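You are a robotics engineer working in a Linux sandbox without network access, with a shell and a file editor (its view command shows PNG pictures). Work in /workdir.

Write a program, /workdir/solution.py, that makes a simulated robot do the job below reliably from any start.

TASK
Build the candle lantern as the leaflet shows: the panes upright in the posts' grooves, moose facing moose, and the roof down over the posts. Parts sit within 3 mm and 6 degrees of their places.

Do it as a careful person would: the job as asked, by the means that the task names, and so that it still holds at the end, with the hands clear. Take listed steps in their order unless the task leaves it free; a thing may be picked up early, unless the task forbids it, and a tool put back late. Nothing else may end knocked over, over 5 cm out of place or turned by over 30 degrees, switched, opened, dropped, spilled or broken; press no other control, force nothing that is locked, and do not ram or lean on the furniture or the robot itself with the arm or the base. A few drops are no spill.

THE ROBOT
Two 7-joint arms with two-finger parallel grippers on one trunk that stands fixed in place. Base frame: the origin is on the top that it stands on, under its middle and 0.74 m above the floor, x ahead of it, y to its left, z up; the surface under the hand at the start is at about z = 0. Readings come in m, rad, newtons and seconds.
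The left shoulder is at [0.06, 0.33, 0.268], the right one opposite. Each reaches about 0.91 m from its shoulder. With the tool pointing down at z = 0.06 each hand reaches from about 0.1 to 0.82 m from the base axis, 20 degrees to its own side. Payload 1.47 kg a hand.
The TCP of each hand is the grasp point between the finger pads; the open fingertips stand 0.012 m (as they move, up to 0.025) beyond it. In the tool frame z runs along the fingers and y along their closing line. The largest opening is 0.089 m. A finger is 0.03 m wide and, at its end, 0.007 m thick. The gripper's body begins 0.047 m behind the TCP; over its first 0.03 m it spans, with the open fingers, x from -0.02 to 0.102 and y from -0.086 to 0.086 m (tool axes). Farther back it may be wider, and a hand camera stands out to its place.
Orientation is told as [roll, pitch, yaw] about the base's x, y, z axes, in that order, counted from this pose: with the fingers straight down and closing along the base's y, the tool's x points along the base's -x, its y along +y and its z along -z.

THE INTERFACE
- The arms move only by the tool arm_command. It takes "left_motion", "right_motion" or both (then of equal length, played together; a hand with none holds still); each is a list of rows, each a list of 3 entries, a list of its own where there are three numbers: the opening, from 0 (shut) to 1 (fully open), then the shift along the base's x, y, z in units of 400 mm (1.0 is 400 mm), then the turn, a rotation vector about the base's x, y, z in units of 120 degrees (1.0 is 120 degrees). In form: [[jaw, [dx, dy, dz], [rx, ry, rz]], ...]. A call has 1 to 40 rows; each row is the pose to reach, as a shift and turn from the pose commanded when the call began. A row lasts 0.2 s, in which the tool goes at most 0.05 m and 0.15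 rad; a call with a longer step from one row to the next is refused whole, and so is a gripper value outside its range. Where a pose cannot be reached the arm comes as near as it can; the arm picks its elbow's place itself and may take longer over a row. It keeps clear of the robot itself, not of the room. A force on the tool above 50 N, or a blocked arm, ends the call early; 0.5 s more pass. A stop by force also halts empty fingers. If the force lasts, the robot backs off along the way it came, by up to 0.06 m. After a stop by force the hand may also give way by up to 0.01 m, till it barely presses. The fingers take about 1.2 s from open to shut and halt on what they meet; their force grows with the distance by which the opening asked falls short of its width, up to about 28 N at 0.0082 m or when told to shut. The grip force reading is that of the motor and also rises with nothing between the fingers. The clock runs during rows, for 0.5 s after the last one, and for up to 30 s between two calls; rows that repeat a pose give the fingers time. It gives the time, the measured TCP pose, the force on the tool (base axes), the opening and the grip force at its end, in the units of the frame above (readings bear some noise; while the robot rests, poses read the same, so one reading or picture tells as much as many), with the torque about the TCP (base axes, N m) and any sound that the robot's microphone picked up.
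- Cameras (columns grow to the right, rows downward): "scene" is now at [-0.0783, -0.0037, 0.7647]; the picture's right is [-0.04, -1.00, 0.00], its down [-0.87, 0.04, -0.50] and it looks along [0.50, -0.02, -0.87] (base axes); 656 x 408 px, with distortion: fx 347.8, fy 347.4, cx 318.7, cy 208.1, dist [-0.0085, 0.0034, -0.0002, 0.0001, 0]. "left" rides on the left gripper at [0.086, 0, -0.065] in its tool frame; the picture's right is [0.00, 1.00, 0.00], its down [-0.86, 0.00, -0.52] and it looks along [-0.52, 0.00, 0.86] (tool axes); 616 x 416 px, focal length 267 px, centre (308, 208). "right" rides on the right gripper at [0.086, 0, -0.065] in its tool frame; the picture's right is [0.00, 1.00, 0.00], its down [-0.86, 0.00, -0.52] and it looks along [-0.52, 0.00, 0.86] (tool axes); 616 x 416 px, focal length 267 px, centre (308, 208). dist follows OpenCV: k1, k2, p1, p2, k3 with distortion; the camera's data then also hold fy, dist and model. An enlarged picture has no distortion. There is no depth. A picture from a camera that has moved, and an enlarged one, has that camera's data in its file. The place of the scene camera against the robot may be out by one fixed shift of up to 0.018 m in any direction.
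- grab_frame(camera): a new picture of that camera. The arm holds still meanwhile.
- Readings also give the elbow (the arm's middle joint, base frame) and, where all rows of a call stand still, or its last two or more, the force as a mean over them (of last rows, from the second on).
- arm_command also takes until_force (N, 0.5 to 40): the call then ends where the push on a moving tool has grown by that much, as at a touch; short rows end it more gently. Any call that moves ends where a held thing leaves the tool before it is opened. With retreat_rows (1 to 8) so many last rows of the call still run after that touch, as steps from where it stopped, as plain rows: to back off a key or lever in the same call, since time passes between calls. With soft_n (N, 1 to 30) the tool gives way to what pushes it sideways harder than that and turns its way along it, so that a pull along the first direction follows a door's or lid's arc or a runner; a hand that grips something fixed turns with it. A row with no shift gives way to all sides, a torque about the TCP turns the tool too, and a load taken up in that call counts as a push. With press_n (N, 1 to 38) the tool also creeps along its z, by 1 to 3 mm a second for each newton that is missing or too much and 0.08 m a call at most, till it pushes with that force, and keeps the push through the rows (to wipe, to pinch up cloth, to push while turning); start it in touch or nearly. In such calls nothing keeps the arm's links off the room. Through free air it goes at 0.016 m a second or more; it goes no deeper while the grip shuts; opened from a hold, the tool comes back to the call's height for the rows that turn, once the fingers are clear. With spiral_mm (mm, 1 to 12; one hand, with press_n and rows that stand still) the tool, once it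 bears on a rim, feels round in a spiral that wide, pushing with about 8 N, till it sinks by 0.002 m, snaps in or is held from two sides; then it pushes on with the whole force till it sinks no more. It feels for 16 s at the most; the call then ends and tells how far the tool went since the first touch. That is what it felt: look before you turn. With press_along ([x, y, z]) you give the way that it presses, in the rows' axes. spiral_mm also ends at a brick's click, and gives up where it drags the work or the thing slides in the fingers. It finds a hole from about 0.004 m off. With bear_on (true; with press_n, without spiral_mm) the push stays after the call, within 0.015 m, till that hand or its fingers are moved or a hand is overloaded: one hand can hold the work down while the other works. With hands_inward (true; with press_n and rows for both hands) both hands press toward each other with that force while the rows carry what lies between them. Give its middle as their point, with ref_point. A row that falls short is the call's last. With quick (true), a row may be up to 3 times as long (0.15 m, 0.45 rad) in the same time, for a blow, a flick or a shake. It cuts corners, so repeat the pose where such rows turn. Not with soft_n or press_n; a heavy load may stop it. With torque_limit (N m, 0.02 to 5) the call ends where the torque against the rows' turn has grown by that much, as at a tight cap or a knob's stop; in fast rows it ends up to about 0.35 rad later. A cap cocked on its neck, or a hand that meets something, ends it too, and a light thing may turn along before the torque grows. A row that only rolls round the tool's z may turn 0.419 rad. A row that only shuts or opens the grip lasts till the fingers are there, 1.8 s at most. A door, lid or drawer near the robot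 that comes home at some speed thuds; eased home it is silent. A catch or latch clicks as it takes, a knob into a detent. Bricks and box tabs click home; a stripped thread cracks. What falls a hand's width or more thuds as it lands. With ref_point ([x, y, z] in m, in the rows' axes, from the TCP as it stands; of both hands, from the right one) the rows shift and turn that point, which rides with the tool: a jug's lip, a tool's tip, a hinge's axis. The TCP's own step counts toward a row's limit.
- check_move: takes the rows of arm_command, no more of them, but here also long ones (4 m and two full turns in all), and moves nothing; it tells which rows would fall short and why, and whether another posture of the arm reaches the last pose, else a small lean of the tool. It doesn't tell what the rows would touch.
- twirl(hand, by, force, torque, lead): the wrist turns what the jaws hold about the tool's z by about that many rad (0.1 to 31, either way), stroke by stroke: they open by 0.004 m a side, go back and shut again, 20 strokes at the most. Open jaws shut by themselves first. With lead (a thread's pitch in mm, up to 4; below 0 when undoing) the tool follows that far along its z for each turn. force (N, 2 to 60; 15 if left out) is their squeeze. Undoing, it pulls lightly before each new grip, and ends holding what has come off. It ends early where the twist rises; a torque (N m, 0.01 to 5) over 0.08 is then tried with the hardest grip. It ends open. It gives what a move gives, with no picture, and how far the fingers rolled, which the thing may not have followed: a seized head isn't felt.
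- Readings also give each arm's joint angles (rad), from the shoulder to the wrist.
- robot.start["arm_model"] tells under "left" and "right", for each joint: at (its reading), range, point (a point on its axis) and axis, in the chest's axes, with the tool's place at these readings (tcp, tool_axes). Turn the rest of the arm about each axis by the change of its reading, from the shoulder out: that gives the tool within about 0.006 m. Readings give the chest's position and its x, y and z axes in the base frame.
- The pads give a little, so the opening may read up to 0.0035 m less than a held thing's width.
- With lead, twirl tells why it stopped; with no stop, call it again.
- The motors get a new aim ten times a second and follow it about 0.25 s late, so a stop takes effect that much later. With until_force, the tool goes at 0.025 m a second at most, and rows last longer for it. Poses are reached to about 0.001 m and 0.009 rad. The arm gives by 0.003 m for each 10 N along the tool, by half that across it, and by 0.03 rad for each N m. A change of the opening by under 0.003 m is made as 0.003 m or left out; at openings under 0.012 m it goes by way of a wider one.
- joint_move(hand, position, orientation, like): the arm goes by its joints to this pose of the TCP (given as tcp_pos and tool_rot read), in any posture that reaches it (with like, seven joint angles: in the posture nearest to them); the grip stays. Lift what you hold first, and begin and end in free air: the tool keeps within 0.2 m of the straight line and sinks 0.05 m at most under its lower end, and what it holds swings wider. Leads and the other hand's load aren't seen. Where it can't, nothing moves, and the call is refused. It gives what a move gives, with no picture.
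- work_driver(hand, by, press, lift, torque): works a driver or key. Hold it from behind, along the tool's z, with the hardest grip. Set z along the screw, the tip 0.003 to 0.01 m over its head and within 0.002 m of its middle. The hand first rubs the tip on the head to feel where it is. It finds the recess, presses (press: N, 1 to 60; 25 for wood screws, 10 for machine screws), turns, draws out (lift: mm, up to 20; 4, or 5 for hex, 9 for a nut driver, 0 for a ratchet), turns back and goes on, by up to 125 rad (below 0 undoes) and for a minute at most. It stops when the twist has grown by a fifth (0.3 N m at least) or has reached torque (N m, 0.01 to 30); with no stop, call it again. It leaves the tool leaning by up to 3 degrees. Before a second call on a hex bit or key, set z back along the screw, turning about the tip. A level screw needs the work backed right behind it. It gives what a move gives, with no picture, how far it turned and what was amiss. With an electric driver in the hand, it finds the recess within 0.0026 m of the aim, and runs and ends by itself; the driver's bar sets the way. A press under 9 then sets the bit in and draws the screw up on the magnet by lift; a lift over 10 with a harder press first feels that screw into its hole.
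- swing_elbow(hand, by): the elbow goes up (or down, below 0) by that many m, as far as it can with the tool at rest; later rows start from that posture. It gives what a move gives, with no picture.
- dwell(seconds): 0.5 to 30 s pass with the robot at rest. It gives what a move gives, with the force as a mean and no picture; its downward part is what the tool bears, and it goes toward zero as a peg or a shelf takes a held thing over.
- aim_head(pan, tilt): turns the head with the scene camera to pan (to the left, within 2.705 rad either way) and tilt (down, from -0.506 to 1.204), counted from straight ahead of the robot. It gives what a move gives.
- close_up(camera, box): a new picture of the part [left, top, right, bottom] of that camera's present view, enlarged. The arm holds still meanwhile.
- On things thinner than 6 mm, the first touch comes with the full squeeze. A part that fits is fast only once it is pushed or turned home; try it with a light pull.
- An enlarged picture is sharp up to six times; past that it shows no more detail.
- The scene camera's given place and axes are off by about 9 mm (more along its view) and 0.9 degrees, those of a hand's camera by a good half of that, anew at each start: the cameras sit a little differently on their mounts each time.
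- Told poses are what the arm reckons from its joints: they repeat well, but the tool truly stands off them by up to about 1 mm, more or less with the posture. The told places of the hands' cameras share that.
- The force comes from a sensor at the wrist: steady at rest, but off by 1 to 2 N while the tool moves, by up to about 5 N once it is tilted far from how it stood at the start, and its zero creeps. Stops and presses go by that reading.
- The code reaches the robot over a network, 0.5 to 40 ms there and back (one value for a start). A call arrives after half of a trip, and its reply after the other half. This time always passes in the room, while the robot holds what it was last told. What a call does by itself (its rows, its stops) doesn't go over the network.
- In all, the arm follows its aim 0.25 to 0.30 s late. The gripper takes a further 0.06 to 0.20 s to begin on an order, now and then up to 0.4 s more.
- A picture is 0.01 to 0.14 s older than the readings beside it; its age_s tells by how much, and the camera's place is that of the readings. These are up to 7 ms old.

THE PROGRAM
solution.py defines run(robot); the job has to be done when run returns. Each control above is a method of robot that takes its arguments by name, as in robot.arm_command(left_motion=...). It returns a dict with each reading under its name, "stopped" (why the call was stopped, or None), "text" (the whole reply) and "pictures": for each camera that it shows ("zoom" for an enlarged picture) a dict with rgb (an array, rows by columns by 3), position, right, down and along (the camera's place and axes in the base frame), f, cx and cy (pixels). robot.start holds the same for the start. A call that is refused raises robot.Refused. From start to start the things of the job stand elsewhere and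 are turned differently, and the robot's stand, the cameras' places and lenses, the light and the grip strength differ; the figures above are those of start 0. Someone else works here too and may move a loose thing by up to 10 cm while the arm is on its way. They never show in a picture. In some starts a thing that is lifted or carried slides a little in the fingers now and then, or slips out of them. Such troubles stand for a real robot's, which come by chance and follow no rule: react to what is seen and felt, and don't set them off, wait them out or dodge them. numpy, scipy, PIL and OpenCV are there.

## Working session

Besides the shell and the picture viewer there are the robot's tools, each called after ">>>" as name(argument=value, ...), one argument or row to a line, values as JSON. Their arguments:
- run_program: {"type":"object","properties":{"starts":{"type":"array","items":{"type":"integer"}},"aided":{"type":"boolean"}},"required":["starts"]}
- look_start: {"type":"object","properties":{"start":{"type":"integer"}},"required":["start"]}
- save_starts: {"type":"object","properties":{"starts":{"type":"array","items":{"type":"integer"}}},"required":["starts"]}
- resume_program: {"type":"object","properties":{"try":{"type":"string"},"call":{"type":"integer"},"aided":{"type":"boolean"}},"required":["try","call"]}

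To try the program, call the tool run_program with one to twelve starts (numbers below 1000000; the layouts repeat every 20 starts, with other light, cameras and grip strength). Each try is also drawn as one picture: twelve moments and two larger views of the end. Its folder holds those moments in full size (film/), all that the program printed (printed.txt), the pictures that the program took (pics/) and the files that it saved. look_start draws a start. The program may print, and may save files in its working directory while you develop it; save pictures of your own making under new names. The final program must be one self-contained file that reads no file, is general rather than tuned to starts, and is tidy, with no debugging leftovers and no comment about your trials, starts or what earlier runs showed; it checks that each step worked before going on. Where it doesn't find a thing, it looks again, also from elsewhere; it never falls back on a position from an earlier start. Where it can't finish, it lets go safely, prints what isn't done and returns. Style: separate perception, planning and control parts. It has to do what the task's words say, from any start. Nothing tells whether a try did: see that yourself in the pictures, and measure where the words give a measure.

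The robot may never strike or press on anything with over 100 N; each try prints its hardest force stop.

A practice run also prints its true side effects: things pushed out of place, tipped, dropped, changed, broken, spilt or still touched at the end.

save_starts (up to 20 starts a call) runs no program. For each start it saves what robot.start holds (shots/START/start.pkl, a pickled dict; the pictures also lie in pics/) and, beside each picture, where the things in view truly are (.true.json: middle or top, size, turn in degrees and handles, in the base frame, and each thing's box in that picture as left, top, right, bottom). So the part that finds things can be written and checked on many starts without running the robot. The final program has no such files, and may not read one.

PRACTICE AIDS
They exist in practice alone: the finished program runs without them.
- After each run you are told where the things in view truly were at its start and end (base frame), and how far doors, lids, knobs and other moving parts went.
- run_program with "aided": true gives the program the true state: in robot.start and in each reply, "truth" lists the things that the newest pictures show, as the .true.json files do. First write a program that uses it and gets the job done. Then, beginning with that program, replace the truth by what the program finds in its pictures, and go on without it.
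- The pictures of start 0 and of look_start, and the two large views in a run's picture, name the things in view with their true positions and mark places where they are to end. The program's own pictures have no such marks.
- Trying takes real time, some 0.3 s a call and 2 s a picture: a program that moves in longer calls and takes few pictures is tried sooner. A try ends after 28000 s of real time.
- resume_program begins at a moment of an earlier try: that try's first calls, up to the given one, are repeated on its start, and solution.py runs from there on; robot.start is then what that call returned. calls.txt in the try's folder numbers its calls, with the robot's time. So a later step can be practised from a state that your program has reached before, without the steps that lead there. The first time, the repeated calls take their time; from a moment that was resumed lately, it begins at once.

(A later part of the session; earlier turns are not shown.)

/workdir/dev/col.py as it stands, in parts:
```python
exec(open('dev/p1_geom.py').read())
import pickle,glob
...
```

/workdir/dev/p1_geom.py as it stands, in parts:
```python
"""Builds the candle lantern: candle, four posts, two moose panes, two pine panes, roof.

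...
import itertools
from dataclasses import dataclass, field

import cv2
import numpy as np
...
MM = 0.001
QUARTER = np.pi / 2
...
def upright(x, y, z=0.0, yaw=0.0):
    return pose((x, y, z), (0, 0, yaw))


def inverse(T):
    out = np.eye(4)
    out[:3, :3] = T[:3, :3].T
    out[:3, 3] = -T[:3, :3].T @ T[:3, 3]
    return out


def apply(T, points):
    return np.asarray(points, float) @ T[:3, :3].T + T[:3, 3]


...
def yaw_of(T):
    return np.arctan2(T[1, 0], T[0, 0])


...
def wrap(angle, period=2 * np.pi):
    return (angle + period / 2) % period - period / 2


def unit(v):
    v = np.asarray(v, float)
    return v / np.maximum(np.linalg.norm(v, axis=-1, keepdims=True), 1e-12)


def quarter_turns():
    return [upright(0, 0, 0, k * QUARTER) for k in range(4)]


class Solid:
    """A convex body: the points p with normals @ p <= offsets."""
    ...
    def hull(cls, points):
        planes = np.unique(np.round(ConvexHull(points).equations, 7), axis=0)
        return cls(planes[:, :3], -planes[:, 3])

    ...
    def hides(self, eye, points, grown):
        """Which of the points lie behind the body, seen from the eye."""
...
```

View /workdir/m1.png

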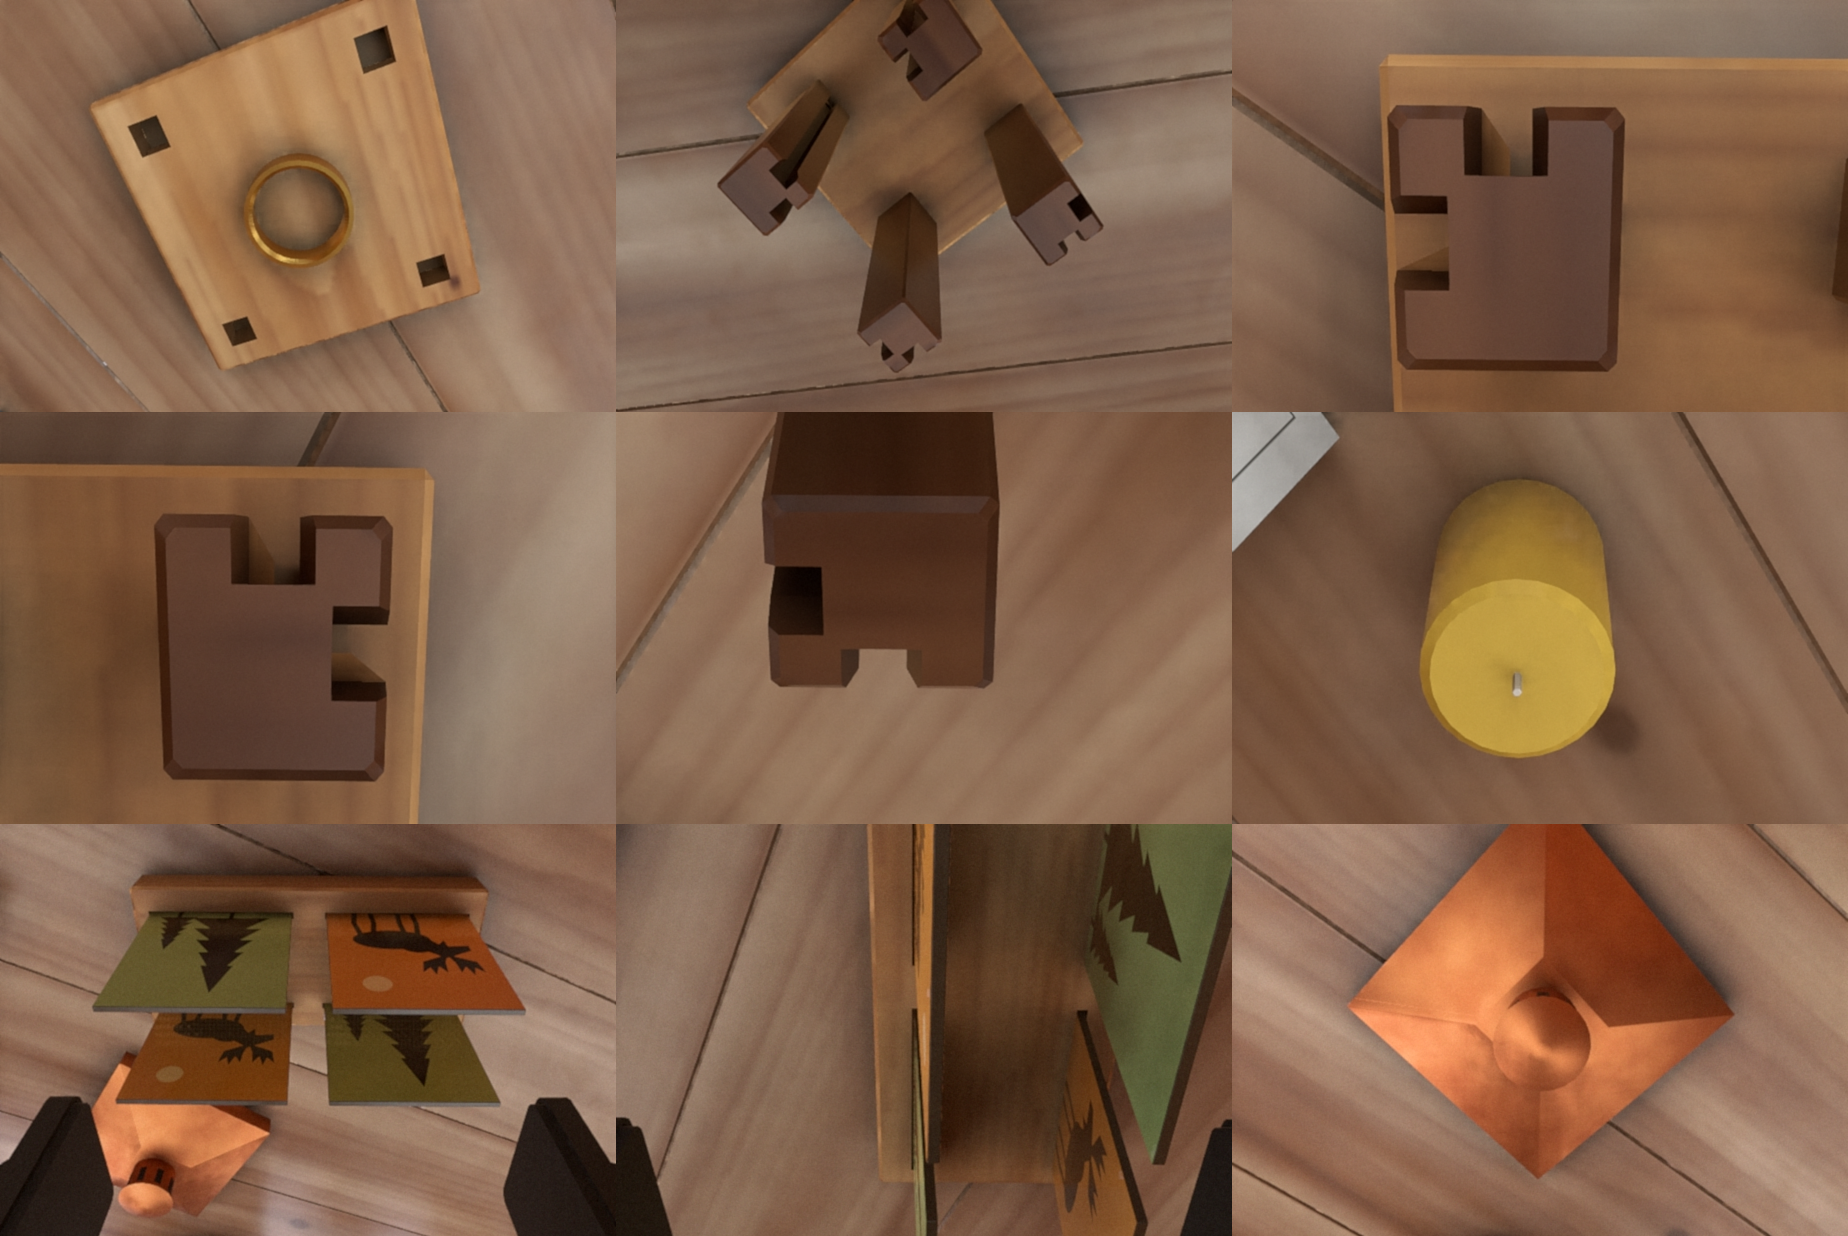

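```bash
cd /workdir; cat > dev/p2_shapes.py <<'E'


# ======================================================================================
# The shapes of the parts.  Each has its origin in the middle of its foot, with z up.
# ======================================================================================

BASE_HALF, BASE_TOP = 0.064, 0.022
POST_SPACING = 0.046
POST_HALF, POST_LENGTH, TENON = 0.010, 0.129, 0.014
POST_TOP = BASE_TOP - TENON + POST_LENGTH
GROOVE_FLOOR = 0.005
PANE_HALF, PANE_THICKNESS, PANE_HEIGHT = 0.0405, 0.003, 0.112
CANDLE_RADIUS, CANDLE_HEIGHT = 0.018, 0.060
CUP_TOP = 0.034
ROOF_HALF, ROOF_SKIRT, ROOF_RECESS = 0.0614, 0.0145, 0.010
RACK_TOP = 0.024


def square(half, z, depth=None, centre=(0, 0)):
    depth = half if depth is None else depth
    corners = [(half, depth), (-half, depth), (-half, -depth), (half, -depth)]
    return np.array([(centre[0] + x, centre[1] + y, z) for x, y in corners])


def circle(radius, z, count=24):
    angles = np.arange(count) * 2 * np.pi / count
    return np.stack([radius * np.cos(angles), radius * np.sin(angles), np.full(count, z)], axis=1)


def patch(half, z, depth=None, count=5):
    """Points spread over a level rectangle."""
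    steps = np.linspace(-1, 1, count)
    return np.array([(half * i, (depth or half) * j, z) for i in steps for j in steps])


def fence(half, z, depth=None):
    """Points round a level rectangle."""
    corners = square(half, z, depth)
    return np.vstack([corners + s * (np.roll(corners, 1, 0) - corners) for s in (0, .25, .5, .75)])


def between(starts, ends):
    return np.stack([starts, ends], axis=1).astype(float)


def path(points):
    return between(points[:-1], points[1:])


def loop(points):
    return between(points, np.roll(points, -1, axis=0))


@dataclass(eq=False)
class Shape:
    """What a thing looks like and what room it takes."""
    name: str
    edges: np.ndarray                             # straight edges: (count, 2 ends, 3)
    solids: list
    rounds: list = field(default_factory=list)    # upright cylinders: (radius, low z, high z)
    colours: list = field(default_factory=list)   # (colour, weight, points that show it)
    period: float = 2 * np.pi                     # the turn about z after which it looks the same

    def outline(self, eye):
        """The edges, with the sides of the cylinders as seen from the eye."""
        lines = [self.edges]
        for radius, low, high in self.rounds:
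            spread = np.arccos(min(1.0, radius / max(np.hypot(*eye[:2]), 1e-9)))
            for angle in np.arctan2(eye[1], eye[0]) + np.array([spread, -spread]):
                x, y = radius * np.cos(angle), radius * np.sin(angle)
                lines.append(np.array([[(x, y, low), (x, y, high)]]))
        return np.concatenate(lines)

    def skeleton(self, spacing=0.008):
        """Points along all the edges."""
        runs = [np.linspace(a, b, int(np.linalg.norm(b - a) / spacing) + 2) for a, b in self.edges]
        points = np.vstack(runs)
        return points[np.unique(np.round(points / spacing * 2), axis=0, return_index=True)[1]]


def joined(name, members, period=2 * np.pi):
    """One shape made of several, each with its pose."""
    return Shape(name,
                 np.concatenate([apply(T, shape.edges) for shape, T in members]),
                 [solid.at(T) for shape, T in members for solid in shape.solids],
                 colours=[(colour, weight, apply(T, points)) for shape, T in members
                          for colour, weight, points in shape.colours],
                 period=period)


def slab(half, depth, top, chamfer=0.0014):
    """The edges and the body of a board with a chamfered top."""
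    face = square(half - chamfer, top, depth - chamfer)
    rim, foot = square(half, top - chamfer, depth), square(half, 0, depth)
    return [loop(face), loop(rim), between(rim, foot)], Solid.hull(np.vstack([face, rim, foot]))


def base_shape():
    edges, board = slab(BASE_HALF, BASE_HALF, BASE_TOP)
    sockets = square(POST_SPACING, BASE_TOP)
    edges += [loop(square(0.0062, BASE_TOP, centre=socket)) for socket in sockets]
    edges += [loop(circle(0.0222, CUP_TOP)), loop(circle(0.0222, BASE_TOP))]
    cup = Solid.hull(np.vstack([circle(0.0222, CUP_TOP), circle(0.0222, 0.01)]))
    colours = [("pale", 1.0, np.vstack([fence(0.057, BASE_TOP), fence(0.032, BASE_TOP)])),
               ("pale", -0.8, fence(0.083, BASE_TOP / 2)),
               ("dark", 0.5, sockets), ("orange", 0.4, circle(0.021, CUP_TOP, 8))]
    return Shape("base", np.concatenate(edges), [board, cup], colours=colours, period=QUARTER)


def candle_shape():
    face, rim = circle(0.0165, CANDLE_HEIGHT), circle(CANDLE_RADIUS, CANDLE_HEIGHT - 0.0015)
    foot = circle(CANDLE_RADIUS, 0.0012)
    colours = [("yellow", 1.0, patch(0.009, CANDLE_HEIGHT, count=3)),
               ("yellow", 0.4, patch(0.006, CANDLE_HEIGHT / 2, count=3)),
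               ("yellow", -0.8, circle(0.045, CANDLE_HEIGHT / 2, 12))]
    return Shape("candle", np.concatenate([loop(face), loop(rim), loop(foot)]),
                 [Solid.hull(np.vstack([face, rim, foot]))],
                 rounds=[(CANDLE_RADIUS, 0.002, CANDLE_HEIGHT - 0.002)], colours=colours, period=0)


def groove_edges():
    """The edges of a groove in a post's +x face: its flared mouth and its two long rims."""
    mouth = [(0.009, 0.0035), (GROOVE_FLOOR, 0.0035), (GROOVE_FLOOR, -0.0035), (0.009, -0.0035)]
    rims = [[(POST_HALF, y, POST_LENGTH - 0.005), (POST_HALF, y, TENON + 0.002)]
            for y in (0.0021, -0.0021)]
    return np.concatenate([path(np.array([(x, y, POST_LENGTH) for x, y in mouth])), rims])


def post_shape(grooved):
    """A post with its grooves in the +x and +y faces, or one whose grooves are not yet known."""
    def ring(z):
        return np.vstack([apply(T, [(POST_HALF, -0.009, z), (POST_HALF, 0.009, z)])
                          for T in quarter_turns()])

    top, rim, shoulder = square(0.009, POST_LENGTH), ring(POST_LENGTH - MM), ring(TENON + MM)
    neck, waist, tip = square(0.006, TENON + MM), square(0.006, 0.002), square(0.004, 0)
    edges = [between(rim, shoulder), between(neck, waist), loop(waist), loop(tip)]
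    for k, T in enumerate(quarter_turns()):
        has_groove = grooved and k < 2
        spans = [(-0.009, -0.0035), (0.0035, 0.009)] if has_groove else [(-0.009, 0.009)]
        for x, z in ((0.009, POST_LENGTH), (POST_HALF, POST_LENGTH - MM), (POST_HALF, TENON + MM)):
            edges.append(apply(T, [[(x, a, z), (x, b, z)] for a, b in spans]))
        if has_groove:
            edges.append(apply(T, groove_edges()))
    solids = [Solid.hull(np.vstack([top, rim, shoulder])), Solid.hull(np.vstack([neck, waist, tip]))]
    spine = np.array([(0, 0, z) for z in (0.035, 0.06, 0.09, 0.12)])
    return Shape("post", np.concatenate(edges), solids, colours=[("brown", 0.35, spine)],
                 period=2 * np.pi if grooved else QUARTER)


def pane_shape(name, colour):
    """A pane, with its width along x."""
    top, foot = (square(PANE_HALF, z, PANE_THICKNESS / 2) for z in (PANE_HEIGHT, 0))
    sky = np.array([(x, 0, z) for x in (-0.034, -0.017, 0.017, 0.034) for z in (0.084, 0.104)])
    return Shape(name, np.concatenate([loop(top), loop(foot), between(top, foot)]),
                 [Solid.hull(np.vstack([top, foot]))], colours=[(colour, 0.35, sky)], period=np.pi)


def roof_shape():
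    foot, eaves, ridge = square(ROOF_HALF, 0), square(ROOF_HALF, ROOF_SKIRT), square(0.020, 0.0386)
    cap = circle(0.0187, 0.064)
    edges = [loop(foot), loop(eaves), between(foot, eaves), between(eaves, ridge), loop(cap)]
    chimney = np.vstack([circle(0.016, 0.03), cap, [(0, 0, 0.070)]])
    colours = [("copper", 1.0, np.vstack([fence(0.052, 0.02), fence(0.03, 0.033)])),
               ("copper", -0.8, fence(0.080, 0.01))]
    return Shape("roof", np.concatenate(edges),
                 [Solid.hull(np.vstack([foot, eaves, ridge])), Solid.hull(chimney)],
                 colours=colours, period=QUARTER)


def rack_shape(name, half, depth, around, period):
    edges, board = slab(half, depth, RACK_TOP)
    colours = [("pale", 0.5, fence(half - 0.007, RACK_TOP, depth - 0.007)),
               ("pale", -0.4, fence(half + 0.018, RACK_TOP / 2, depth + 0.018))] + around
    return Shape(name, np.concatenate(edges), [board], colours=colours, period=period)


def leaflet_shape():
    """The leaflet on its stand, with its origin in the middle of its front foot, facing -x."""
    face = np.array([(0, 0.21, 0), (0, -0.21, 0), (0.132, -0.21, 0.265), (0.132, 0.21, 0.265)])
    back = np.array([(0.2, 0.21, 0), (0.2, -0.21, 0)])
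    across = np.linspace(-0.2, 0.2, 11)
    paper = [(0.004, y, 0.008) for y in across]
    paper += [(z / 2, y, z) for z in (0.03, 0.06) for y in (-0.203, 0.203)]
    beside = [(-0.010, y, 0) for y in across]
    beside += [(z / 2, y, z) for z in (0.008, 0.03, 0.06) for y in (-0.222, 0.222)]
    return Shape("leaflet", loop(face), [Solid.hull(np.vstack([face, back]))],
                 colours=[("white", 1.0, np.array(paper)), ("white", -1.0, np.array(beside))])


BASE, CANDLE, ROOF, LEAFLET = base_shape(), candle_shape(), roof_shape(), leaflet_shape()
POST, PLAIN_POST = post_shape(grooved=True), post_shape(grooved=False)
MOOSE, PINE = pane_shape("moose pane", "orange"), pane_shape("pine pane", "green")
POST_RACK = rack_shape("post block", 0.052, 0.052, [("brown", -0.8, fence(0.085, 0.06))], QUARTER)
PANE_RACK = rack_shape("pane block", 0.100, 0.046, [("print", -0.8, fence(0.115, 0.09, 0.09))], np.pi)

# Where the parts stand in their blocks at first.
POST_HOLES = [upright(x, y, RACK_TOP - TENON) for x, y, _ in square(0.030, 0)]
PANE_SLOTS = [upright(x, y, 0.006) for x, y, _ in square(0.050, 0, 0.028)]

# Where they are to end, on the base.  Each post turns its grooves toward its two neighbours.
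CANDLE_SEAT = upright(0, 0, BASE_TOP)
POST_SEATS = [T @ upright(-POST_SPACING, -POST_SPACING, BASE_TOP - TENON) for T in quarter_turns()]
PANE_SEATS = [T @ upright(0, -POST_SPACING, BASE_TOP) for T in quarter_turns()]
ROOF_SEAT = upright(0, 0, POST_TOP - ROOF_RECESS)

# The hand's frame has its origin at the TCP.  With the fingers pointing down, its z is up, its y
# is their closing line, and the camera sits on the -x side.
FULL_OPENING = 0.0888
FINGER_REACH = 0.025
CAMERA_MOUNT = np.array([[0, 0.856, 0.517, -0.0864],
                         [-1, 0, 0, 0],
                         [0, 0.517, -0.856, 0.065],
                         [0, 0, 0, 1]])


def hand_bodies(opening):
    """The corners of the two fingers, the palm and the wrist."""
    bodies = []
    for side in (1, -1):
        tip = square(0.011, -FINGER_REACH, 0.004, (0, side * (opening / 2 + 0.004)))
        pad = square(0.016, 0.0, 0.007, (0, side * (opening / 2 + 0.007)))
        root = square(0.020, 0.047, 0.016, (0, side * (opening / 2 + 0.016)))
        bodies.append(np.vstack([tip, pad, root]))
    bodies.append(np.vstack([square(0.061, z, 0.086, (-0.041, 0)) for z in (0.047, 0.077)]))
    bodies.append(np.vstack([square(0.085, z, 0.086, (-0.035, 0)) for z in (0.077, 0.25)]))
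    return bodies


@dataclass(eq=False)
class Thing:
    """A thing on the bench.  Its place counts from what it stands in, or else from the robot."""
    shape: Shape
    place: np.ndarray
    holder: "Thing" = None

    @property
    def pose(self):
        return self.place if self.holder is None else self.holder.pose @ self.place

    def solids(self):
        return [solid.at(self.pose) for solid in self.shape.solids]
E
python3 - <<'E'
import pickle,numpy as np
D=pickle.load(open('/workdir/runs/006_start0/views.pkl','rb')); l=D['log'][0]; p=l['pic']
print({k:v for k,v in p.items() if k!='rgb'}, l['read']['left_tcp_pos'], l['read']['left_tool_rot'])
S=pickle.load(open('/workdir/runs/008_start0/survey.pkl','rb'))
for k in('raw','zoom','left'): print({a:v for a,v in S[k].items() if a!='rgb'})
print(S.keys())
E
cat solution.py | tail -40
```

```text
{'position': array([ 0.2545, -0.0076,  0.3067]), 'right': array([ 1.8e-03,  1.0e+00, -6.0e-04]), 'down': array([ 0.8561, -0.0012,  0.5168]), 'along': array([ 0.5168, -0.0015, -0.8561]), 'f': 718.6, 'cx': 307.2, 'cy': 385.3, 'age_s': 0.049} [0.3409, -0.0073, 0.242] [0.0, 0.0, -0.002]
{'position': array([-8.290e-02,  1.000e-04,  7.607e-01]), 'right': array([ 0.0014, -1.    ,  0.    ]), 'down': array([-0.8911, -0.0013, -0.4539]), 'along': array([ 4.539e-01,  7.000e-04, -8.911e-01]), 'f': 347.8, 'cx': 318.7, 'cy': 208.1, 'fy': 347.4, 'dist': array([-0.0085,  0.0034, -0.0002,  0.0001,  0.    ]), 'model': 'radial', 'age_s': 0.036}
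{'position': array([-8.290e-02,  1.000e-04,  7.607e-01]), 'right': array([ 0.0014, -1.    ,  0.    ]), 'down': array([-0.8911, -0.0013, -0.4539]), 'along': array([ 4.539e-01,  7.000e-04, -8.911e-01]), 'f': 501.6, 'cx': 327.7, 'cy': 201.8, 'age_s': 0.046}
{'position': array([0.3636, 0.061 , 0.445 ]), 'right': array([-6.758e-01, -7.371e-01,  5.000e-04]), 'down': array([-0.6309,  0.5788,  0.5167]), 'along': array([-0.3811,  0.3489, -0.8561]), 'f': 267.2, 'cx': 308.0, 'cy': 208.0, 'age_s': 0.047}
dict_keys(['raw', 'truth', 'zoom', 'left', 'right'])
        d=p-p0
        w=Rot.from_matrix(R@Ra.T).as_rotvec()
        n=int(max(1,np.ceil(np.linalg.norm(d)/step),np.ceil(np.linalg.norm(w)/astep)))
        rows=[[float(s.jaw[h]),list(d*(i+1)/n/0.4),list(w*(i+1)/n/np.radians(120))] for i in range(n)]
        rows+= [rows[-1]]*hold
        s.r=s.robot.arm_command(**{h+'_motion':rows},**k)
        s.c[h]=(p,R)
        s.show(h)
        if s.r['stopped']: s.c[h]=s.pose(h); print(s.r['text'])
        return s.r
    def dwell(s,h,t=0.5):
        s.r=s.robot.dwell(seconds=t); s.show(h,'dwell')
    def zoom(s,cam,P,half):
        if cam=='scene':
            pic=s.scene; W,H=656,408
        else:
            p,R=s.pose(cam); C=R@CAMR; W,H=616,416
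            pic=dict(position=p+R@CAMP,right=C[:,0],down=C[:,1],along=C[:,2],f=267.2,cx=308,cy=208)
        d=np.array(P)-pic['position']; z=d@pic['along']
        u=pic['cx']+pic['f']*(d@pic['right'])/z; v=pic['cy']+pic['f']*(d@pic['down'])/z
        hw=min(half*pic['f']/z,W/2); hh=hw*H/W
        u=np.clip(u,hw,W-hw); v=np.clip(v,hh,H-hh)
        return s.robot.close_up(camera=cam,box=[max(0,float(u-hw)),max(0,float(v-hh)),min(W,float(u+hw)),min(H,float(v+hh))])
def things(r,name): return [t for t in r['truth'] if t['name']==name]
def run(robot):
    b=Bot(robot); S=robot.start
    import io,contextlib
    def mv(*a,**k):
        with contextlib.redirect_stdout(io.StringIO()): b.move(*a,**k)
    mv('left',[0.3,0.42,0.35],toolR(1.5)); mv('right',[0.3,-0.42,0.35],toolR(-1.5))
    robot.aim_head(pan=0,tilt=1.1)
    r=robot.grab_frame(camera='scene'); pic=r['pictures']['scene']; out=dict(raw=pic,truth=r['truth'])
    P=np.array([[x,y,z] for x,z in((-.02,0),(.62,.14)) for y in(-.46,.46)])
    d=P-pic['position']; z=d@pic['along']; u=pic['cx']+pic['f']*(d@pic['right'])/z; v=pic['cy']+pic['f']*(d@pic['down'])/z
    r=robot.close_up(camera='scene',box=[float(max(0,u.min())),float(max(0,v.min())),float(min(656,u.max())),float(min(408,v.max()))])
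    out['zoom']=r['pictures']['zoom']
    mv('left',[0.3,0.12,0.38],toolR(2.4)); out['left']=robot.grab_frame(camera='left')['pictures']['left']
    mv('left',[0.3,0.42,0.35],toolR(1.5))
    mv('right',[0.3,-0.12,0.38],toolR(-2.4)); out['right']=robot.grab_frame(camera='right')['pictures']['right']
    pickle.dump(out,open('survey.pkl','wb'))
```

```bash
cd /workdir; python3 - <<'E'
s=open('dev/p2_shapes.py').read()
s=s.replace('''MOOSE, PINE = pane_shape("moose pane", "orange"), pane_shape("pine pane", "green")
''','''MOOSE, PINE = pane_shape("moose pane", "orange"), pane_shape("pine pane", "green")
ANY_PANE = pane_shape("pane", "print")
''')
open('dev/p2_shapes.py','w').write(s)
s=open('dev/p1_geom.py').read()
s=s.replace("from dataclasses import dataclass, field\n","from dataclasses import dataclass, field\nfrom functools import cached_property\n")
open('dev/p1_geom.py','w').write(s)
E
cat > dev/p3_percept.py <<'E'


# ======================================================================================
# Perception: things are spotted by their colours, then measured by their edges
# ======================================================================================

BENCH_LOW, BENCH_HIGH = np.array([0.0, -0.46]), np.array([0.64, 0.46])
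DIRECTIONS = 8


@dataclass
class Camera:
    """A pinhole camera.  The axes of its pose are the picture's right, down and along."""
    pose: np.ndarray
    f: float
    centre: np.ndarray
    size: np.ndarray

    @classmethod
    def of_picture(cls, picture):
        axes = np.array([picture["right"], picture["down"], picture["along"]]).T
        T = pose(picture["position"], Rotation.from_matrix(axes).as_rotvec())
        return cls(T, picture["f"], np.array([picture["cx"], picture["cy"]]) - 0.5,
                   np.array(picture["rgb"].shape[1::-1]))

    def at(self, T):
        return Camera(T, self.f, self.centre, self.size)

    @property
    def eye(self):
        return self.pose[:3, 3]

    def pixels(self, points):
        return self.flatten(apply(inverse(self.pose), points))

    def flatten(self, local):
        return self.centre + self.f * local[..., :2] / np.maximum(local[..., 2:], 0.005)

    def shows(self, pixels, border=0):
        return ((pixels >= border) & (pixels <= self.size - 1 - border)).all(axis=-1)

    def box_round(self, points):
        """The box, of the picture's proportions, that holds these points."""
        pixels = np.clip(self.pixels(points) + 0.5, 0, self.size)
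        low, high = pixels.min(axis=0), pixels.max(axis=0)
        half = self.size / 2 * np.clip(((high - low) / self.size).max(), 1 / 6, 1)
        middle = np.clip((low + high) / 2, half, self.size - half)
        return np.r_[np.maximum(middle - half, 0), np.minimum(middle + half, self.size)].tolist()


def ramp(values, zero, one):
    return np.clip((values - zero) / (one - zero), 0, 1)


def read_at(image, pixels):
    """The image's values at these pixels (rows, columns, 2); 0 outside."""
    pixels = np.clip(pixels, -9, 9999).astype(np.float32)
    return cv2.remap(image, pixels[..., 0], pixels[..., 1], cv2.INTER_LINEAR)


class View:
    """A picture with its camera, and the pose of the hand that carried the camera."""

    def __init__(self, rgb, camera, hand=None):
        self.rgb, self.camera, self.hand = rgb.astype(np.float32), camera, hand
        self.widened = {}

    @cached_property
    def colours(self):
        """How much each pixel has of each colour, with the bench top as the white balance."""
        logs = np.log(cv2.GaussianBlur(self.rgb, (0, 0), 0.8) + 4)
        red, warm = logs[..., 0] - logs[..., 1], logs[..., 1] - logs[..., 2]
        light = logs[..., :2].mean(axis=-1)
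        bench = self.camera.pixels(patch(0.24, 0, 0.4, count=80) + (0.28, 0, 0))
        bench = bench[self.camera.shows(bench)].astype(int)
        at = (bench[:, 1], bench[:, 0]) if len(bench) > 50 else ...
        red, warm = red - np.median(red[at]) + 0.30, warm - np.median(warm[at]) + 0.27
        light = light - np.median(light[at])
        maps = {
            "yellow": ramp(warm, 0.6, 0.85) * ramp(red, 0.33, 0.25) * ramp(red, 0.0, 0.07),
            "orange": ramp(warm, 0.62, 0.8) * ramp(red, 0.27, 0.35) * ramp(red - warm, -0.15, -0.3),
            "green": ramp(red, 0.14, 0.04) * ramp(warm, 0.2, 0.32),
            "copper": (ramp(red, 0.39, 0.48) * ramp(red - warm, -0.4, -0.25)
                       * ramp(light, -0.75, -0.5)),
            "dark": ramp(light, -0.25, -0.6),
            "brown": ramp(light, -0.15, -0.45) * ramp(red, 0.32, 0.42),
            "pale": (ramp(warm, 0.33, 0.43) * ramp(warm, 0.85, 0.7) * ramp(red, 0.45, 0.38)
                     * ramp(red, 0.15, 0.22) * ramp(light, -0.35, -0.1)),
            "white": ramp(np.abs(red) + np.abs(warm), 0.32, 0.2) * ramp(light, -0.1, 0.1),
        }
        maps["print"] = np.maximum(maps["orange"], maps["green"])
        return {name: values.astype(np.float32) for name, values in maps.items()}

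    def colour_at(self, name, points):
        return read_at(self.colours[name], self.camera.pixels(points)[None]).mean()

    @cached_property
    def edge_maps(self):
        """For each direction, how surely an edge that faces that way runs through each pixel."""
        logs = cv2.GaussianBlur(np.log(self.rgb + 12), (0, 0), 1.0)
        across, down = (cv2.Sobel(logs, -1, *order) / 8 for order in ((1, 0), (0, 1)))
        xx, yy, xy = ((a * b).sum(axis=-1) for a, b in ((across,) * 2, (down,) * 2, (across, down)))
        faint = max(0.015, 3 * np.sqrt(np.median(xx + yy)))
        maps = []
        for twice in np.arange(DIRECTIONS) * 2 * np.pi / DIRECTIONS:
            strength = np.sqrt(np.maximum((xx - yy) * np.cos(twice) + 2 * xy * np.sin(twice), 0))
            maps.append((strength / (strength + faint)).astype(np.float32))
        return maps

    def edges_within(self, reach):
        """The edge maps, with each edge spread this many pixels to its sides."""
        reach = int(round(reach))
        if reach not in self.widened:
            disc = cv2.getStructuringElement(cv2.MORPH_ELLIPSE, (2 * reach + 1,) * 2)
            self.widened[reach] = np.array([cv2.GaussianBlur(cv2.dilate(m, disc), (0, 0), 0.5 + reach / 2)
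                                            for m in self.edge_maps])
        return self.widened[reach]

    def nearest_edges(self, pixels, normals, reach):
        """How far along its normal each pixel is from an edge, and whether there is one."""
        steps = np.arange(-reach - 3, reach + 3.01, 0.5)
        tangents = normals[:, ::-1] * (1, -1)
        line = pixels[:, None] + steps[:, None] * normals[:, None]
        profile = np.mean([read_at(self.rgb, line + k * tangents[:, None]) for k in range(-3, 4)], axis=0)
        profile /= profile.mean(axis=1, keepdims=True) + 12
        slope = 2 * np.linalg.norm(ndimage.gaussian_filter1d(profile, 1.6, axis=1, order=1), axis=2)
        before, here, after = slope[:, :-2], slope[:, 1:-1], slope[:, 2:]
        steps = steps[1:-1]
        faint = max(0.012, 2.5 * np.percentile(slope, 25))
        peaks = (here > before) & (here >= after) & (here > faint) & (np.abs(steps) <= reach)
        best = np.argmax(peaks * here * np.exp(-(steps / reach) ** 2), axis=1)
        before, here, after, found = (a[np.arange(len(best)), best] for a in (before, here, after, peaks))
        fraction = 0.5 * (before - after) / np.minimum(before - 2 * here + after, -1e-9)
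        return steps[best] + 0.5 * np.clip(fraction, -0.5, 0.5), found


def spot(view, shape, low, high, yaws=None, count=4):
    """The likeliest places of an upright shape within a part of the bench, by colour."""
    cell = 0.003
    if yaws is None:
        yaws = np.arange(0, shape.period, 0.08) if shape.period else [0.0]
    rim = int(max(np.hypot(*points[:, :2].T).max() for _, _, points in shape.colours) / cell) + 2
    nx, ny = ((np.asarray(high) - low) / cell).astype(int) + 1
    xs, ys = np.meshgrid(low[0] + cell * np.arange(-rim, nx + rim),
                         low[1] + cell * np.arange(-rim, ny + rim), indexing="ij")
    layers = {}
    scores = np.zeros((len(yaws), nx, ny), np.float32)
    for colour, weight, points in shape.colours:
        for point in points:
            key = colour, round(point[2], 3)
            if key not in layers:
                plane = np.stack([xs, ys, np.full_like(xs, point[2])], axis=-1)
                layers[key] = read_at(view.colours[colour], view.camera.pixels(plane))
            turned = complex(*point[:2]) * np.exp(1j * np.asarray(yaws)) / cell
            for score, i, j in zip(scores, rim + np.rint(turned.real).astype(int),
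                                   rim + np.rint(turned.imag).astype(int)):
                score += weight / len(points) * layers[key][i:i + nx, j:j + ny]
    best = scores.max(axis=0) / sum(weight for _, weight, _ in shape.colours if weight > 0)
    places = []
    for _ in range(count):
        i, j = np.unravel_index(best.argmax(), best.shape)
        yaw = yaws[scores[:, i, j].argmax()]
        places.append((float(best[i, j]), upright(low[0] + cell * i, low[1] + cell * j, 0, yaw)))
        best[max(0, i - 8):i + 9, max(0, j - 8):j + 9] = -9
    return places


def visible_edges(camera, shape, T, blockers, most=320):
    """Points on the shape's edges that the camera sees, in its own frame, with their normals in
    the picture."""
    eye = apply(inverse(T), camera.eye)
    lines = shape.outline(eye)
    ends = camera.pixels(apply(T, lines))
    lengths = np.minimum(np.linalg.norm(ends[:, 1] - ends[:, 0], axis=1), 900)
    counts = np.where(lengths > 2.5, np.maximum(np.rint(lengths / 7), 1), 0).astype(int)
    which = np.repeat(np.arange(len(lines)), counts)
    share = (np.arange(len(which)) - np.repeat(np.cumsum(counts) - counts, counts) + 0.5) / counts[which]
    points = lines[which, 0] + share[:, None] * (lines[which, 1] - lines[which, 0])
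    normals = unit(ends[which, 1] - ends[which, 0])[:, ::-1] * (1, -1)
    seen = camera.shows(camera.pixels(apply(T, points)), border=7)
    for solid in shape.solids:
        seen[seen] = ~solid.hides(eye, points[seen], -0.00005)
    for solid in blockers:
        seen[seen] = ~solid.hides(camera.eye, apply(T, points[seen]), 0.0005)
    kept = np.flatnonzero(seen)
    if len(kept) > most:
        kept = kept[np.linspace(0, len(kept) - 1, most).astype(int)]
    return points[kept], normals[kept]


@dataclass
class Fit:
    pose: np.ndarray
    support: float   # the share of the visible edges that were found where the pose puts them


class EdgeFit:
    """Lays a shape's edges on those of a picture.

    The pose may differ from the guess by `spread`: three shifts and three turns in the axes of
    `frame`, which is the guess itself unless given.
    """

    def __init__(self, view, shape, guess, spread, blockers=(), frame=None):
        self.view, self.shape, self.blockers = view, shape, blockers
        self.spread = np.asarray(spread, float)
        self.free = np.flatnonzero(self.spread)
        self.frame = guess if frame is None else frame
        self.inner = inverse(self.frame) @ guess

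    def pose_at(self, x):
        return self.frame @ pose(x[:3], x[3:]) @ self.inner

    def edges_at(self, x, most=320):
        return visible_edges(self.view.camera, self.shape, self.pose_at(x), self.blockers, most)

    def pixels_at(self, trials, points):
        """The points' pixels under each of many trial poses."""
        to_camera = inverse(self.view.camera.pose) @ self.frame
        turns = to_camera[:3, :3] @ Rotation.from_rotvec(trials[:, 3:]).as_matrix()
        local = apply(self.inner, points) @ turns.transpose(0, 2, 1)
        return self.view.camera.flatten(local + apply(to_camera, trials[:, :3])[:, None])

    def slopes_at(self, x, points, normals):
        """The points' pixels, and how fast each free number moves them along their normals."""
        pixels = self.pixels_at(x + np.vstack([np.zeros(6), 1e-5 * np.eye(6)[self.free]]), points)
        return pixels[0], ((pixels[1:] - pixels[0]) * normals).sum(axis=-1).T / 1e-5

    def scores(self, trials, points, normals, reach):
        maps = self.view.edges_within(reach)
        facing = np.rint(np.arctan2(normals[:, 1], normals[:, 0]) / np.pi * DIRECTIONS).astype(int)
        out = []
        for batch in np.array_split(trials, len(trials) // 2000 + 1):
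            pixels = np.rint(self.pixels_at(batch, points)).astype(int)
            inside = np.clip(pixels, 0, self.view.camera.size - 1)
            strength = maps[facing % DIRECTIONS, inside[..., 1], inside[..., 0]]
            out.append(np.where((inside == pixels).all(axis=-1), strength, 0.3).mean(axis=1))
        return np.concatenate(out)

    def search(self):
        """The few best poses of a grid over the spread, followed into ever finer grids."""
        points, normals = self.edges_at(np.zeros(6), most=150)
        if len(points) < 8:
            return []
        per_pixel = np.zeros(6)
        speed = np.percentile(np.abs(self.slopes_at(np.zeros(6), points, normals)[1]), 90, axis=0)
        per_pixel[self.free] = 1 / np.maximum(speed, 1e-6)
        extent = self.spread / np.maximum(per_pixel, 1e-12)
        pitch = 3.0
        while np.prod(2 * np.floor(extent / pitch + 0.5) + 1) > 16000:
            pitch *= 1.15
        axes = [np.arange(-n, n + 1) for n in np.floor(extent / pitch + 0.5)]
        trials = np.array(list(itertools.product(*axes))) * pitch * per_pixel
        while True:
            order = np.argsort(-self.scores(trials, points, normals, pitch / 2))
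            leaders = trials[order[:1]]
            for trial in trials[order[1:400]]:
                apart = np.abs(leaders - trial)[:, self.free] / per_pixel[self.free]
                if len(leaders) < 10 and apart.max(axis=1).min() > 1.2 * max(pitch, 3):
                    leaders = np.vstack([leaders, trial])
            if pitch < 2:
                return leaders[:4]
            pitch /= 2
            around = np.array(list(itertools.product(*[(-1, 0, 1) if e > pitch else (0,) for e in extent])))
            trials = (leaders[:, None] + around * pitch * per_pixel).reshape(-1, 6)

    def refine(self, x):
        """Least squares on the distances to the nearest edges, held loosely to the guess."""
        x, prior, support = x.copy(), 2 / self.spread[self.free], 0.0
        for reach in (3.0, 2.0, 1.5):
            points, normals = self.edges_at(x)
            if len(points) < 8:
                return Fit(self.pose_at(x), 0.0)
            pixels, slopes = self.slopes_at(x, points, normals)
            offsets, found = self.view.nearest_edges(pixels, normals, reach)
            step = np.zeros(len(self.free))
            for _ in range(5):
                weights = found / (1 + ((offsets - slopes @ step) / (0.35 * reach)) ** 2) / 2
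                step = np.linalg.solve(slopes.T @ (weights[:, None] * slopes) + np.diag(prior ** 2),
                                       slopes.T @ (weights * offsets) - prior ** 2 * x[self.free])
            x[self.free] += step
            support = np.mean(found & (np.abs(offsets - slopes @ step) < 1.2))
        return Fit(self.pose_at(x), float(support))

    def best(self):
        fits = [self.refine(x) for x in self.search()] or [Fit(self.pose_at(np.zeros(6)), 0.0)]
        return max(fits, key=lambda fit: fit.support)


def on_bench(shift, turn):
    """The spread of a thing that stands upright at a known height."""
    return shift, shift, 0, 0, 0, turn


def groove_turn(view, T, blockers):
    """The pose of a post turned so that its grooves face +x and +y, and how clear that is."""
    groove = Shape("groove", groove_edges()[:3], PLAIN_POST.solids)
    strengths = []
    for turn in quarter_turns():
        fit = EdgeFit(view, groove, T @ turn, np.zeros(6), blockers)
        points, normals = fit.edges_at(np.zeros(6))
        strengths.append(fit.scores(np.zeros((1, 6)), points, normals, 1)[0] if len(points) else np.nan)
    pairs = np.array(strengths) + np.roll(strengths, -1)
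    if np.isnan(pairs).any():
        return T, 0.0
    order = np.argsort(-pairs)
    return T @ quarter_turns()[order[0]], float(pairs[order[0]] - pairs[order[1]])


def calibrate_mount(sightings, mount):
    """The camera's pose on the hand that best explains the base as seen from several hand poses.

    Each sighting is the hand's pose and the base's pose in the camera's frame.  Returns the mount,
    the base's pose, and how far each sighting disagrees.
    """
    marks = np.vstack([square(POST_SPACING, BASE_TOP), square(BASE_HALF, BASE_TOP)])
    first = sightings[0][0] @ mount @ sightings[0][1]

    def unpack(x):
        return mount @ pose(x[:3], x[3:6]), upright(*(first[:2, 3] + x[6:8]), 0, yaw_of(first) + x[8])

    def errors(x):
        camera, base = unpack(x)
        out = []
        for hand, seen in sightings:
            expected, measured = apply(inverse(hand @ camera) @ base, marks), apply(seen, marks)
            out.append((unit(expected) - unit(measured)) * np.linalg.norm(measured, axis=1, keepdims=True))
        return np.array(out)

    def residuals(x):
        return np.r_[errors(x).ravel() / (0.5 * MM), x[:3] / (6 * MM), x[3:6] / 0.012]

    x = least_squares(residuals, np.zeros(9), x_scale=0.001, loss="soft_l1").x
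    return *unpack(x), np.linalg.norm(errors(x), axis=2).mean(axis=1)
E
cat > dev/common.py <<'E'
import glob,pickle,json,re,time,sys
for _f in ('p1_geom','p2_shapes','p3_percept'): exec(open(f'/workdir/dev/{_f}.py').read())
from PIL import Image
np.set_printoptions(suppress=True,precision=3,linewidth=200)
def overlay(view,items,blockers=(),text=''):
    im=view.rgb.astype(np.uint8).copy()
    for shape,T in items:
        P,N=visible_edges(view.camera,shape,T,blockers,2000)
        if not len(P): continue
        uv=view.camera.pixels(apply(T,P)); off,found=view.nearest_edges(uv,N,1.5)
        for (u,v),f in zip(np.rint(uv).astype(int),found): im[v:v+1,u:u+1]=(0,255,255) if f else (0,0,255)
    cv2.putText(im,text,(4,14),0,.45,(255,255,255),1)
    return im
def sheet(ims,out,cols=3):
    ims=[np.pad(i[:416,:656],((0,416-min(416,i.shape[0])),(0,0),(0,0)))[:,:616] if i.shape[1]>=616 else i for i in ims]
    while len(ims)%cols: ims.append(ims[0]*0)
    Image.fromarray(np.vstack([np.hstack(ims[i:i+cols]) for i in range(0,len(ims),cols)])).save(out)
def truth_of(S):
    return json.load(open(f'/workdir/shots/{S%20}/pics/000_scene.true.json'))['things']
E
cat > dev/t1.py <<'E'
exec(open('dev/common.py').read())
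posts=joined('posts',[(POST_RACK,np.eye(4))]+[(PLAIN_POST,T) for T in POST_HOLES],QUARTER)
panes=joined('panes',[(PANE_RACK,np.eye(4))]+[(ANY_PANE,T) for T in PANE_SLOTS],np.pi)
ims=[]
for f in sorted(glob.glob('runs/008_*/survey.pkl')):
    S=int(re.search(r'start(\d+)',f).group(1)); D=pickle.load(open(f,'rb')); p=D['zoom']; tr=truth_of(S)+D['truth']
    v=View(p['rgb'],Camera.of_picture(p)); t0=time.time(); items=[]; o='%2d'%S; e0=None
    for shape,name in((BASE,'lantern base'),(LEAFLET,'lantern leaflet'),(CANDLE,'pillar candle'),(posts,'post block'),(panes,'pane block'),(ROOF,'copper roof')):
        if shape is LEAFLET: c=spot(v,shape,(0.38,-.3),(.66,.3),np.arange(-.4,.41,.025))
        else: c=spot(v,shape,BENCH_LOW,BENCH_HIGH)
        fit=EdgeFit(v,shape,c[0][1],on_bench(.008,.12 if shape.period else 0)).best()
        t=[t for t in tr if t['name']==name][0]
        e=(fit.pose[:2,3]-t['centre'][:2])*1e3
        if e0 is None: e0=e.copy()
        else: e-=e0
        o+=' |%s %.2f/%.2f s%.2f %+3.0f %+3.0f %+3.0f'%(name[-6:],c[0][0],c[1][0],fit.support,*e,np.degrees(wrap(yaw_of(fit.pose)-np.radians(t['yaw']),QUARTER)) if shape.period else 0)
        items.append((shape,fit.pose))
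    print(o,'%.1fs'%(time.time()-t0)); ims.append(overlay(v,items))
sheet(ims[:9],'m1.png')
E
python3 dev/t1.py
```

```text
 0 |n base 0.78/0.44 s0.97 +12  +9  +0 |eaflet 1.00/0.68 s0.88 -90  -3  -0 |candle 0.86/0.47 s1.00  +4  +2  +0 | block 0.84/0.70 s0.95  +1  +1  -0 | block 0.68/0.56 s0.89  -2  +1  -0 |r roof 0.87/0.81 s0.92  -1  +1  -1 0.5s
 1 |n base 0.76/0.42 s0.86  -2  +2  +0 |eaflet 1.00/0.67 s0.77 -94 +12  -1 |candle 0.87/0.37 s0.79  -1  -2  +0 | block 0.84/0.67 s0.79  -0  -5  -0 | block 0.60/0.50 s0.70  -5  +8  -0 |r roof 0.98/0.83 s0.77  +3  +6  +1 0.4s
 2 |n base 0.66/0.45 s0.86  +3  -4  -1 |eaflet 1.00/0.65 s0.75 -102  -8  -1 |candle 0.87/0.31 s1.00  -7  -3  +0 | block 0.84/0.67 s0.82  -5  -6  -2 | block 0.71/0.54 s0.78 -11  +4  -1 |r roof 0.90/0.75 s0.93  -7  +7  -2 0.4s
20 |n base 0.70/0.42 s0.58  -8  -7  -1 |eaflet 0.95/0.67 s0.79 -98 -14  -0 |candle 0.87/0.53 s0.94  -4 -15  +0 | block 0.85/0.70 s0.82  +3 -12  -0 | block 0.61/0.53 s0.71  -2  +5  +1 |r roof 0.93/0.73 s0.74  +2  +7  -2 0.4s
21 |n base 0.77/0.41 s0.79  +7  +5  +0 |eaflet 1.00/0.67 s0.95 -84 +12  -0 |candle 0.87/0.33 s0.89  -2  -0  +0 | block 0.85/0.67 s0.86  -3  -4  +1 | block 0.58/0.50 s0.78  -0  +8  +1 |r roof 0.96/0.84 s0.80  +5  +2  +1 0.4s
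 3 |n base 0.77/0.44 s0.57 -21 +11  +3 |eaflet 0.80/0.71 s0.64 -95  +9  +1 |candle 0.88/0.26 s0.76  +1 -18  +0 | block 0.84/0.58 s0.69  +2 -11  +1 | block 0.70/0.55 s0.64  +3 +13  +1 |r roof 0.96/0.71 s0.62 +14 +12  +0 0.4s
 4 |n base 0.74/0.45 s0.75 -16 +14  -0 |eaflet 1.00/0.68 s0.76 -95  +2  -0 |candle 0.88/0.18 s0.94  +4  -0  +0 | block 0.85/0.60 s0.84  +3  -4  -1 | block 0.80/0.60 s0.72  -2  +5  +2 |r roof 0.94/0.77 s0.89  +5  +3  -0 0.4s
 5 |n base 0.79/0.47 s0.88  -5  -3  +0 |eaflet 1.00/0.67 s0.77 -95  -4  +0 |candle 0.87/0.26 s0.98  +4  -2  +0 | block 0.85/0.70 s0.86  -1  -2  +0 | block 0.81/0.56 s0.85  +1  +7  +1 |r roof 0.93/0.72 s0.89  +5  +3  +0 0.4s
 6 |n base 0.75/0.45 s0.76  +3 +35  -1 |eaflet 1.00/0.71 s0.89 -90  -1  -1 |candle 0.91/0.34 s0.90  -3  +3  +0 | block 0.82/0.68 s0.68  +5  +9  +0 | block 0.83/0.66 s0.82  -6  -5  -0 |r roof 0.93/0.84 s0.90  -9  -4  +0 0.4s
 7 |n base 0.69/0.44 s0.90  -4  -7  -0 |eaflet 1.00/0.68 s0.97 -94  -5  -1 |candle 0.95/0.50 s0.89  -2  -1  +0 | block 0.84/0.64 s0.90  +0  -2  -0 | block 0.73/0.53 s0.84  -4  -0  -0 |r roof 0.97/0.75 s0.94  -2  +1  -1 0.4s
 8 |n base 0.80/0.46 s0.97  +3  +0  -0 |eaflet 0.80/0.68 s0.93 -92  +5  -0 |candle 0.83/0.27 s0.97  -1  +1  +0 | block 0.85/0.64 s0.88  -0  -1  +0 | block 0.83/0.59 s0.87  -2  +0  +0 |r roof 0.90/0.71 s0.93  +0  +1  +0 0.4s
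 9 |n base 0.73/0.44 s0.87  -4 +26  -1 |eaflet 0.99/0.67 s0.74 -96  +4  -2 |candle 0.90/0.48 s0.84  -9  +4  +0 | block 0.79/0.62 s0.80  +5  -3  -1 | block 0.75/0.56 s0.73  -6  +6  -1 |r roof 0.99/0.77 s0.69  +0  +5  -1 0.4s
```

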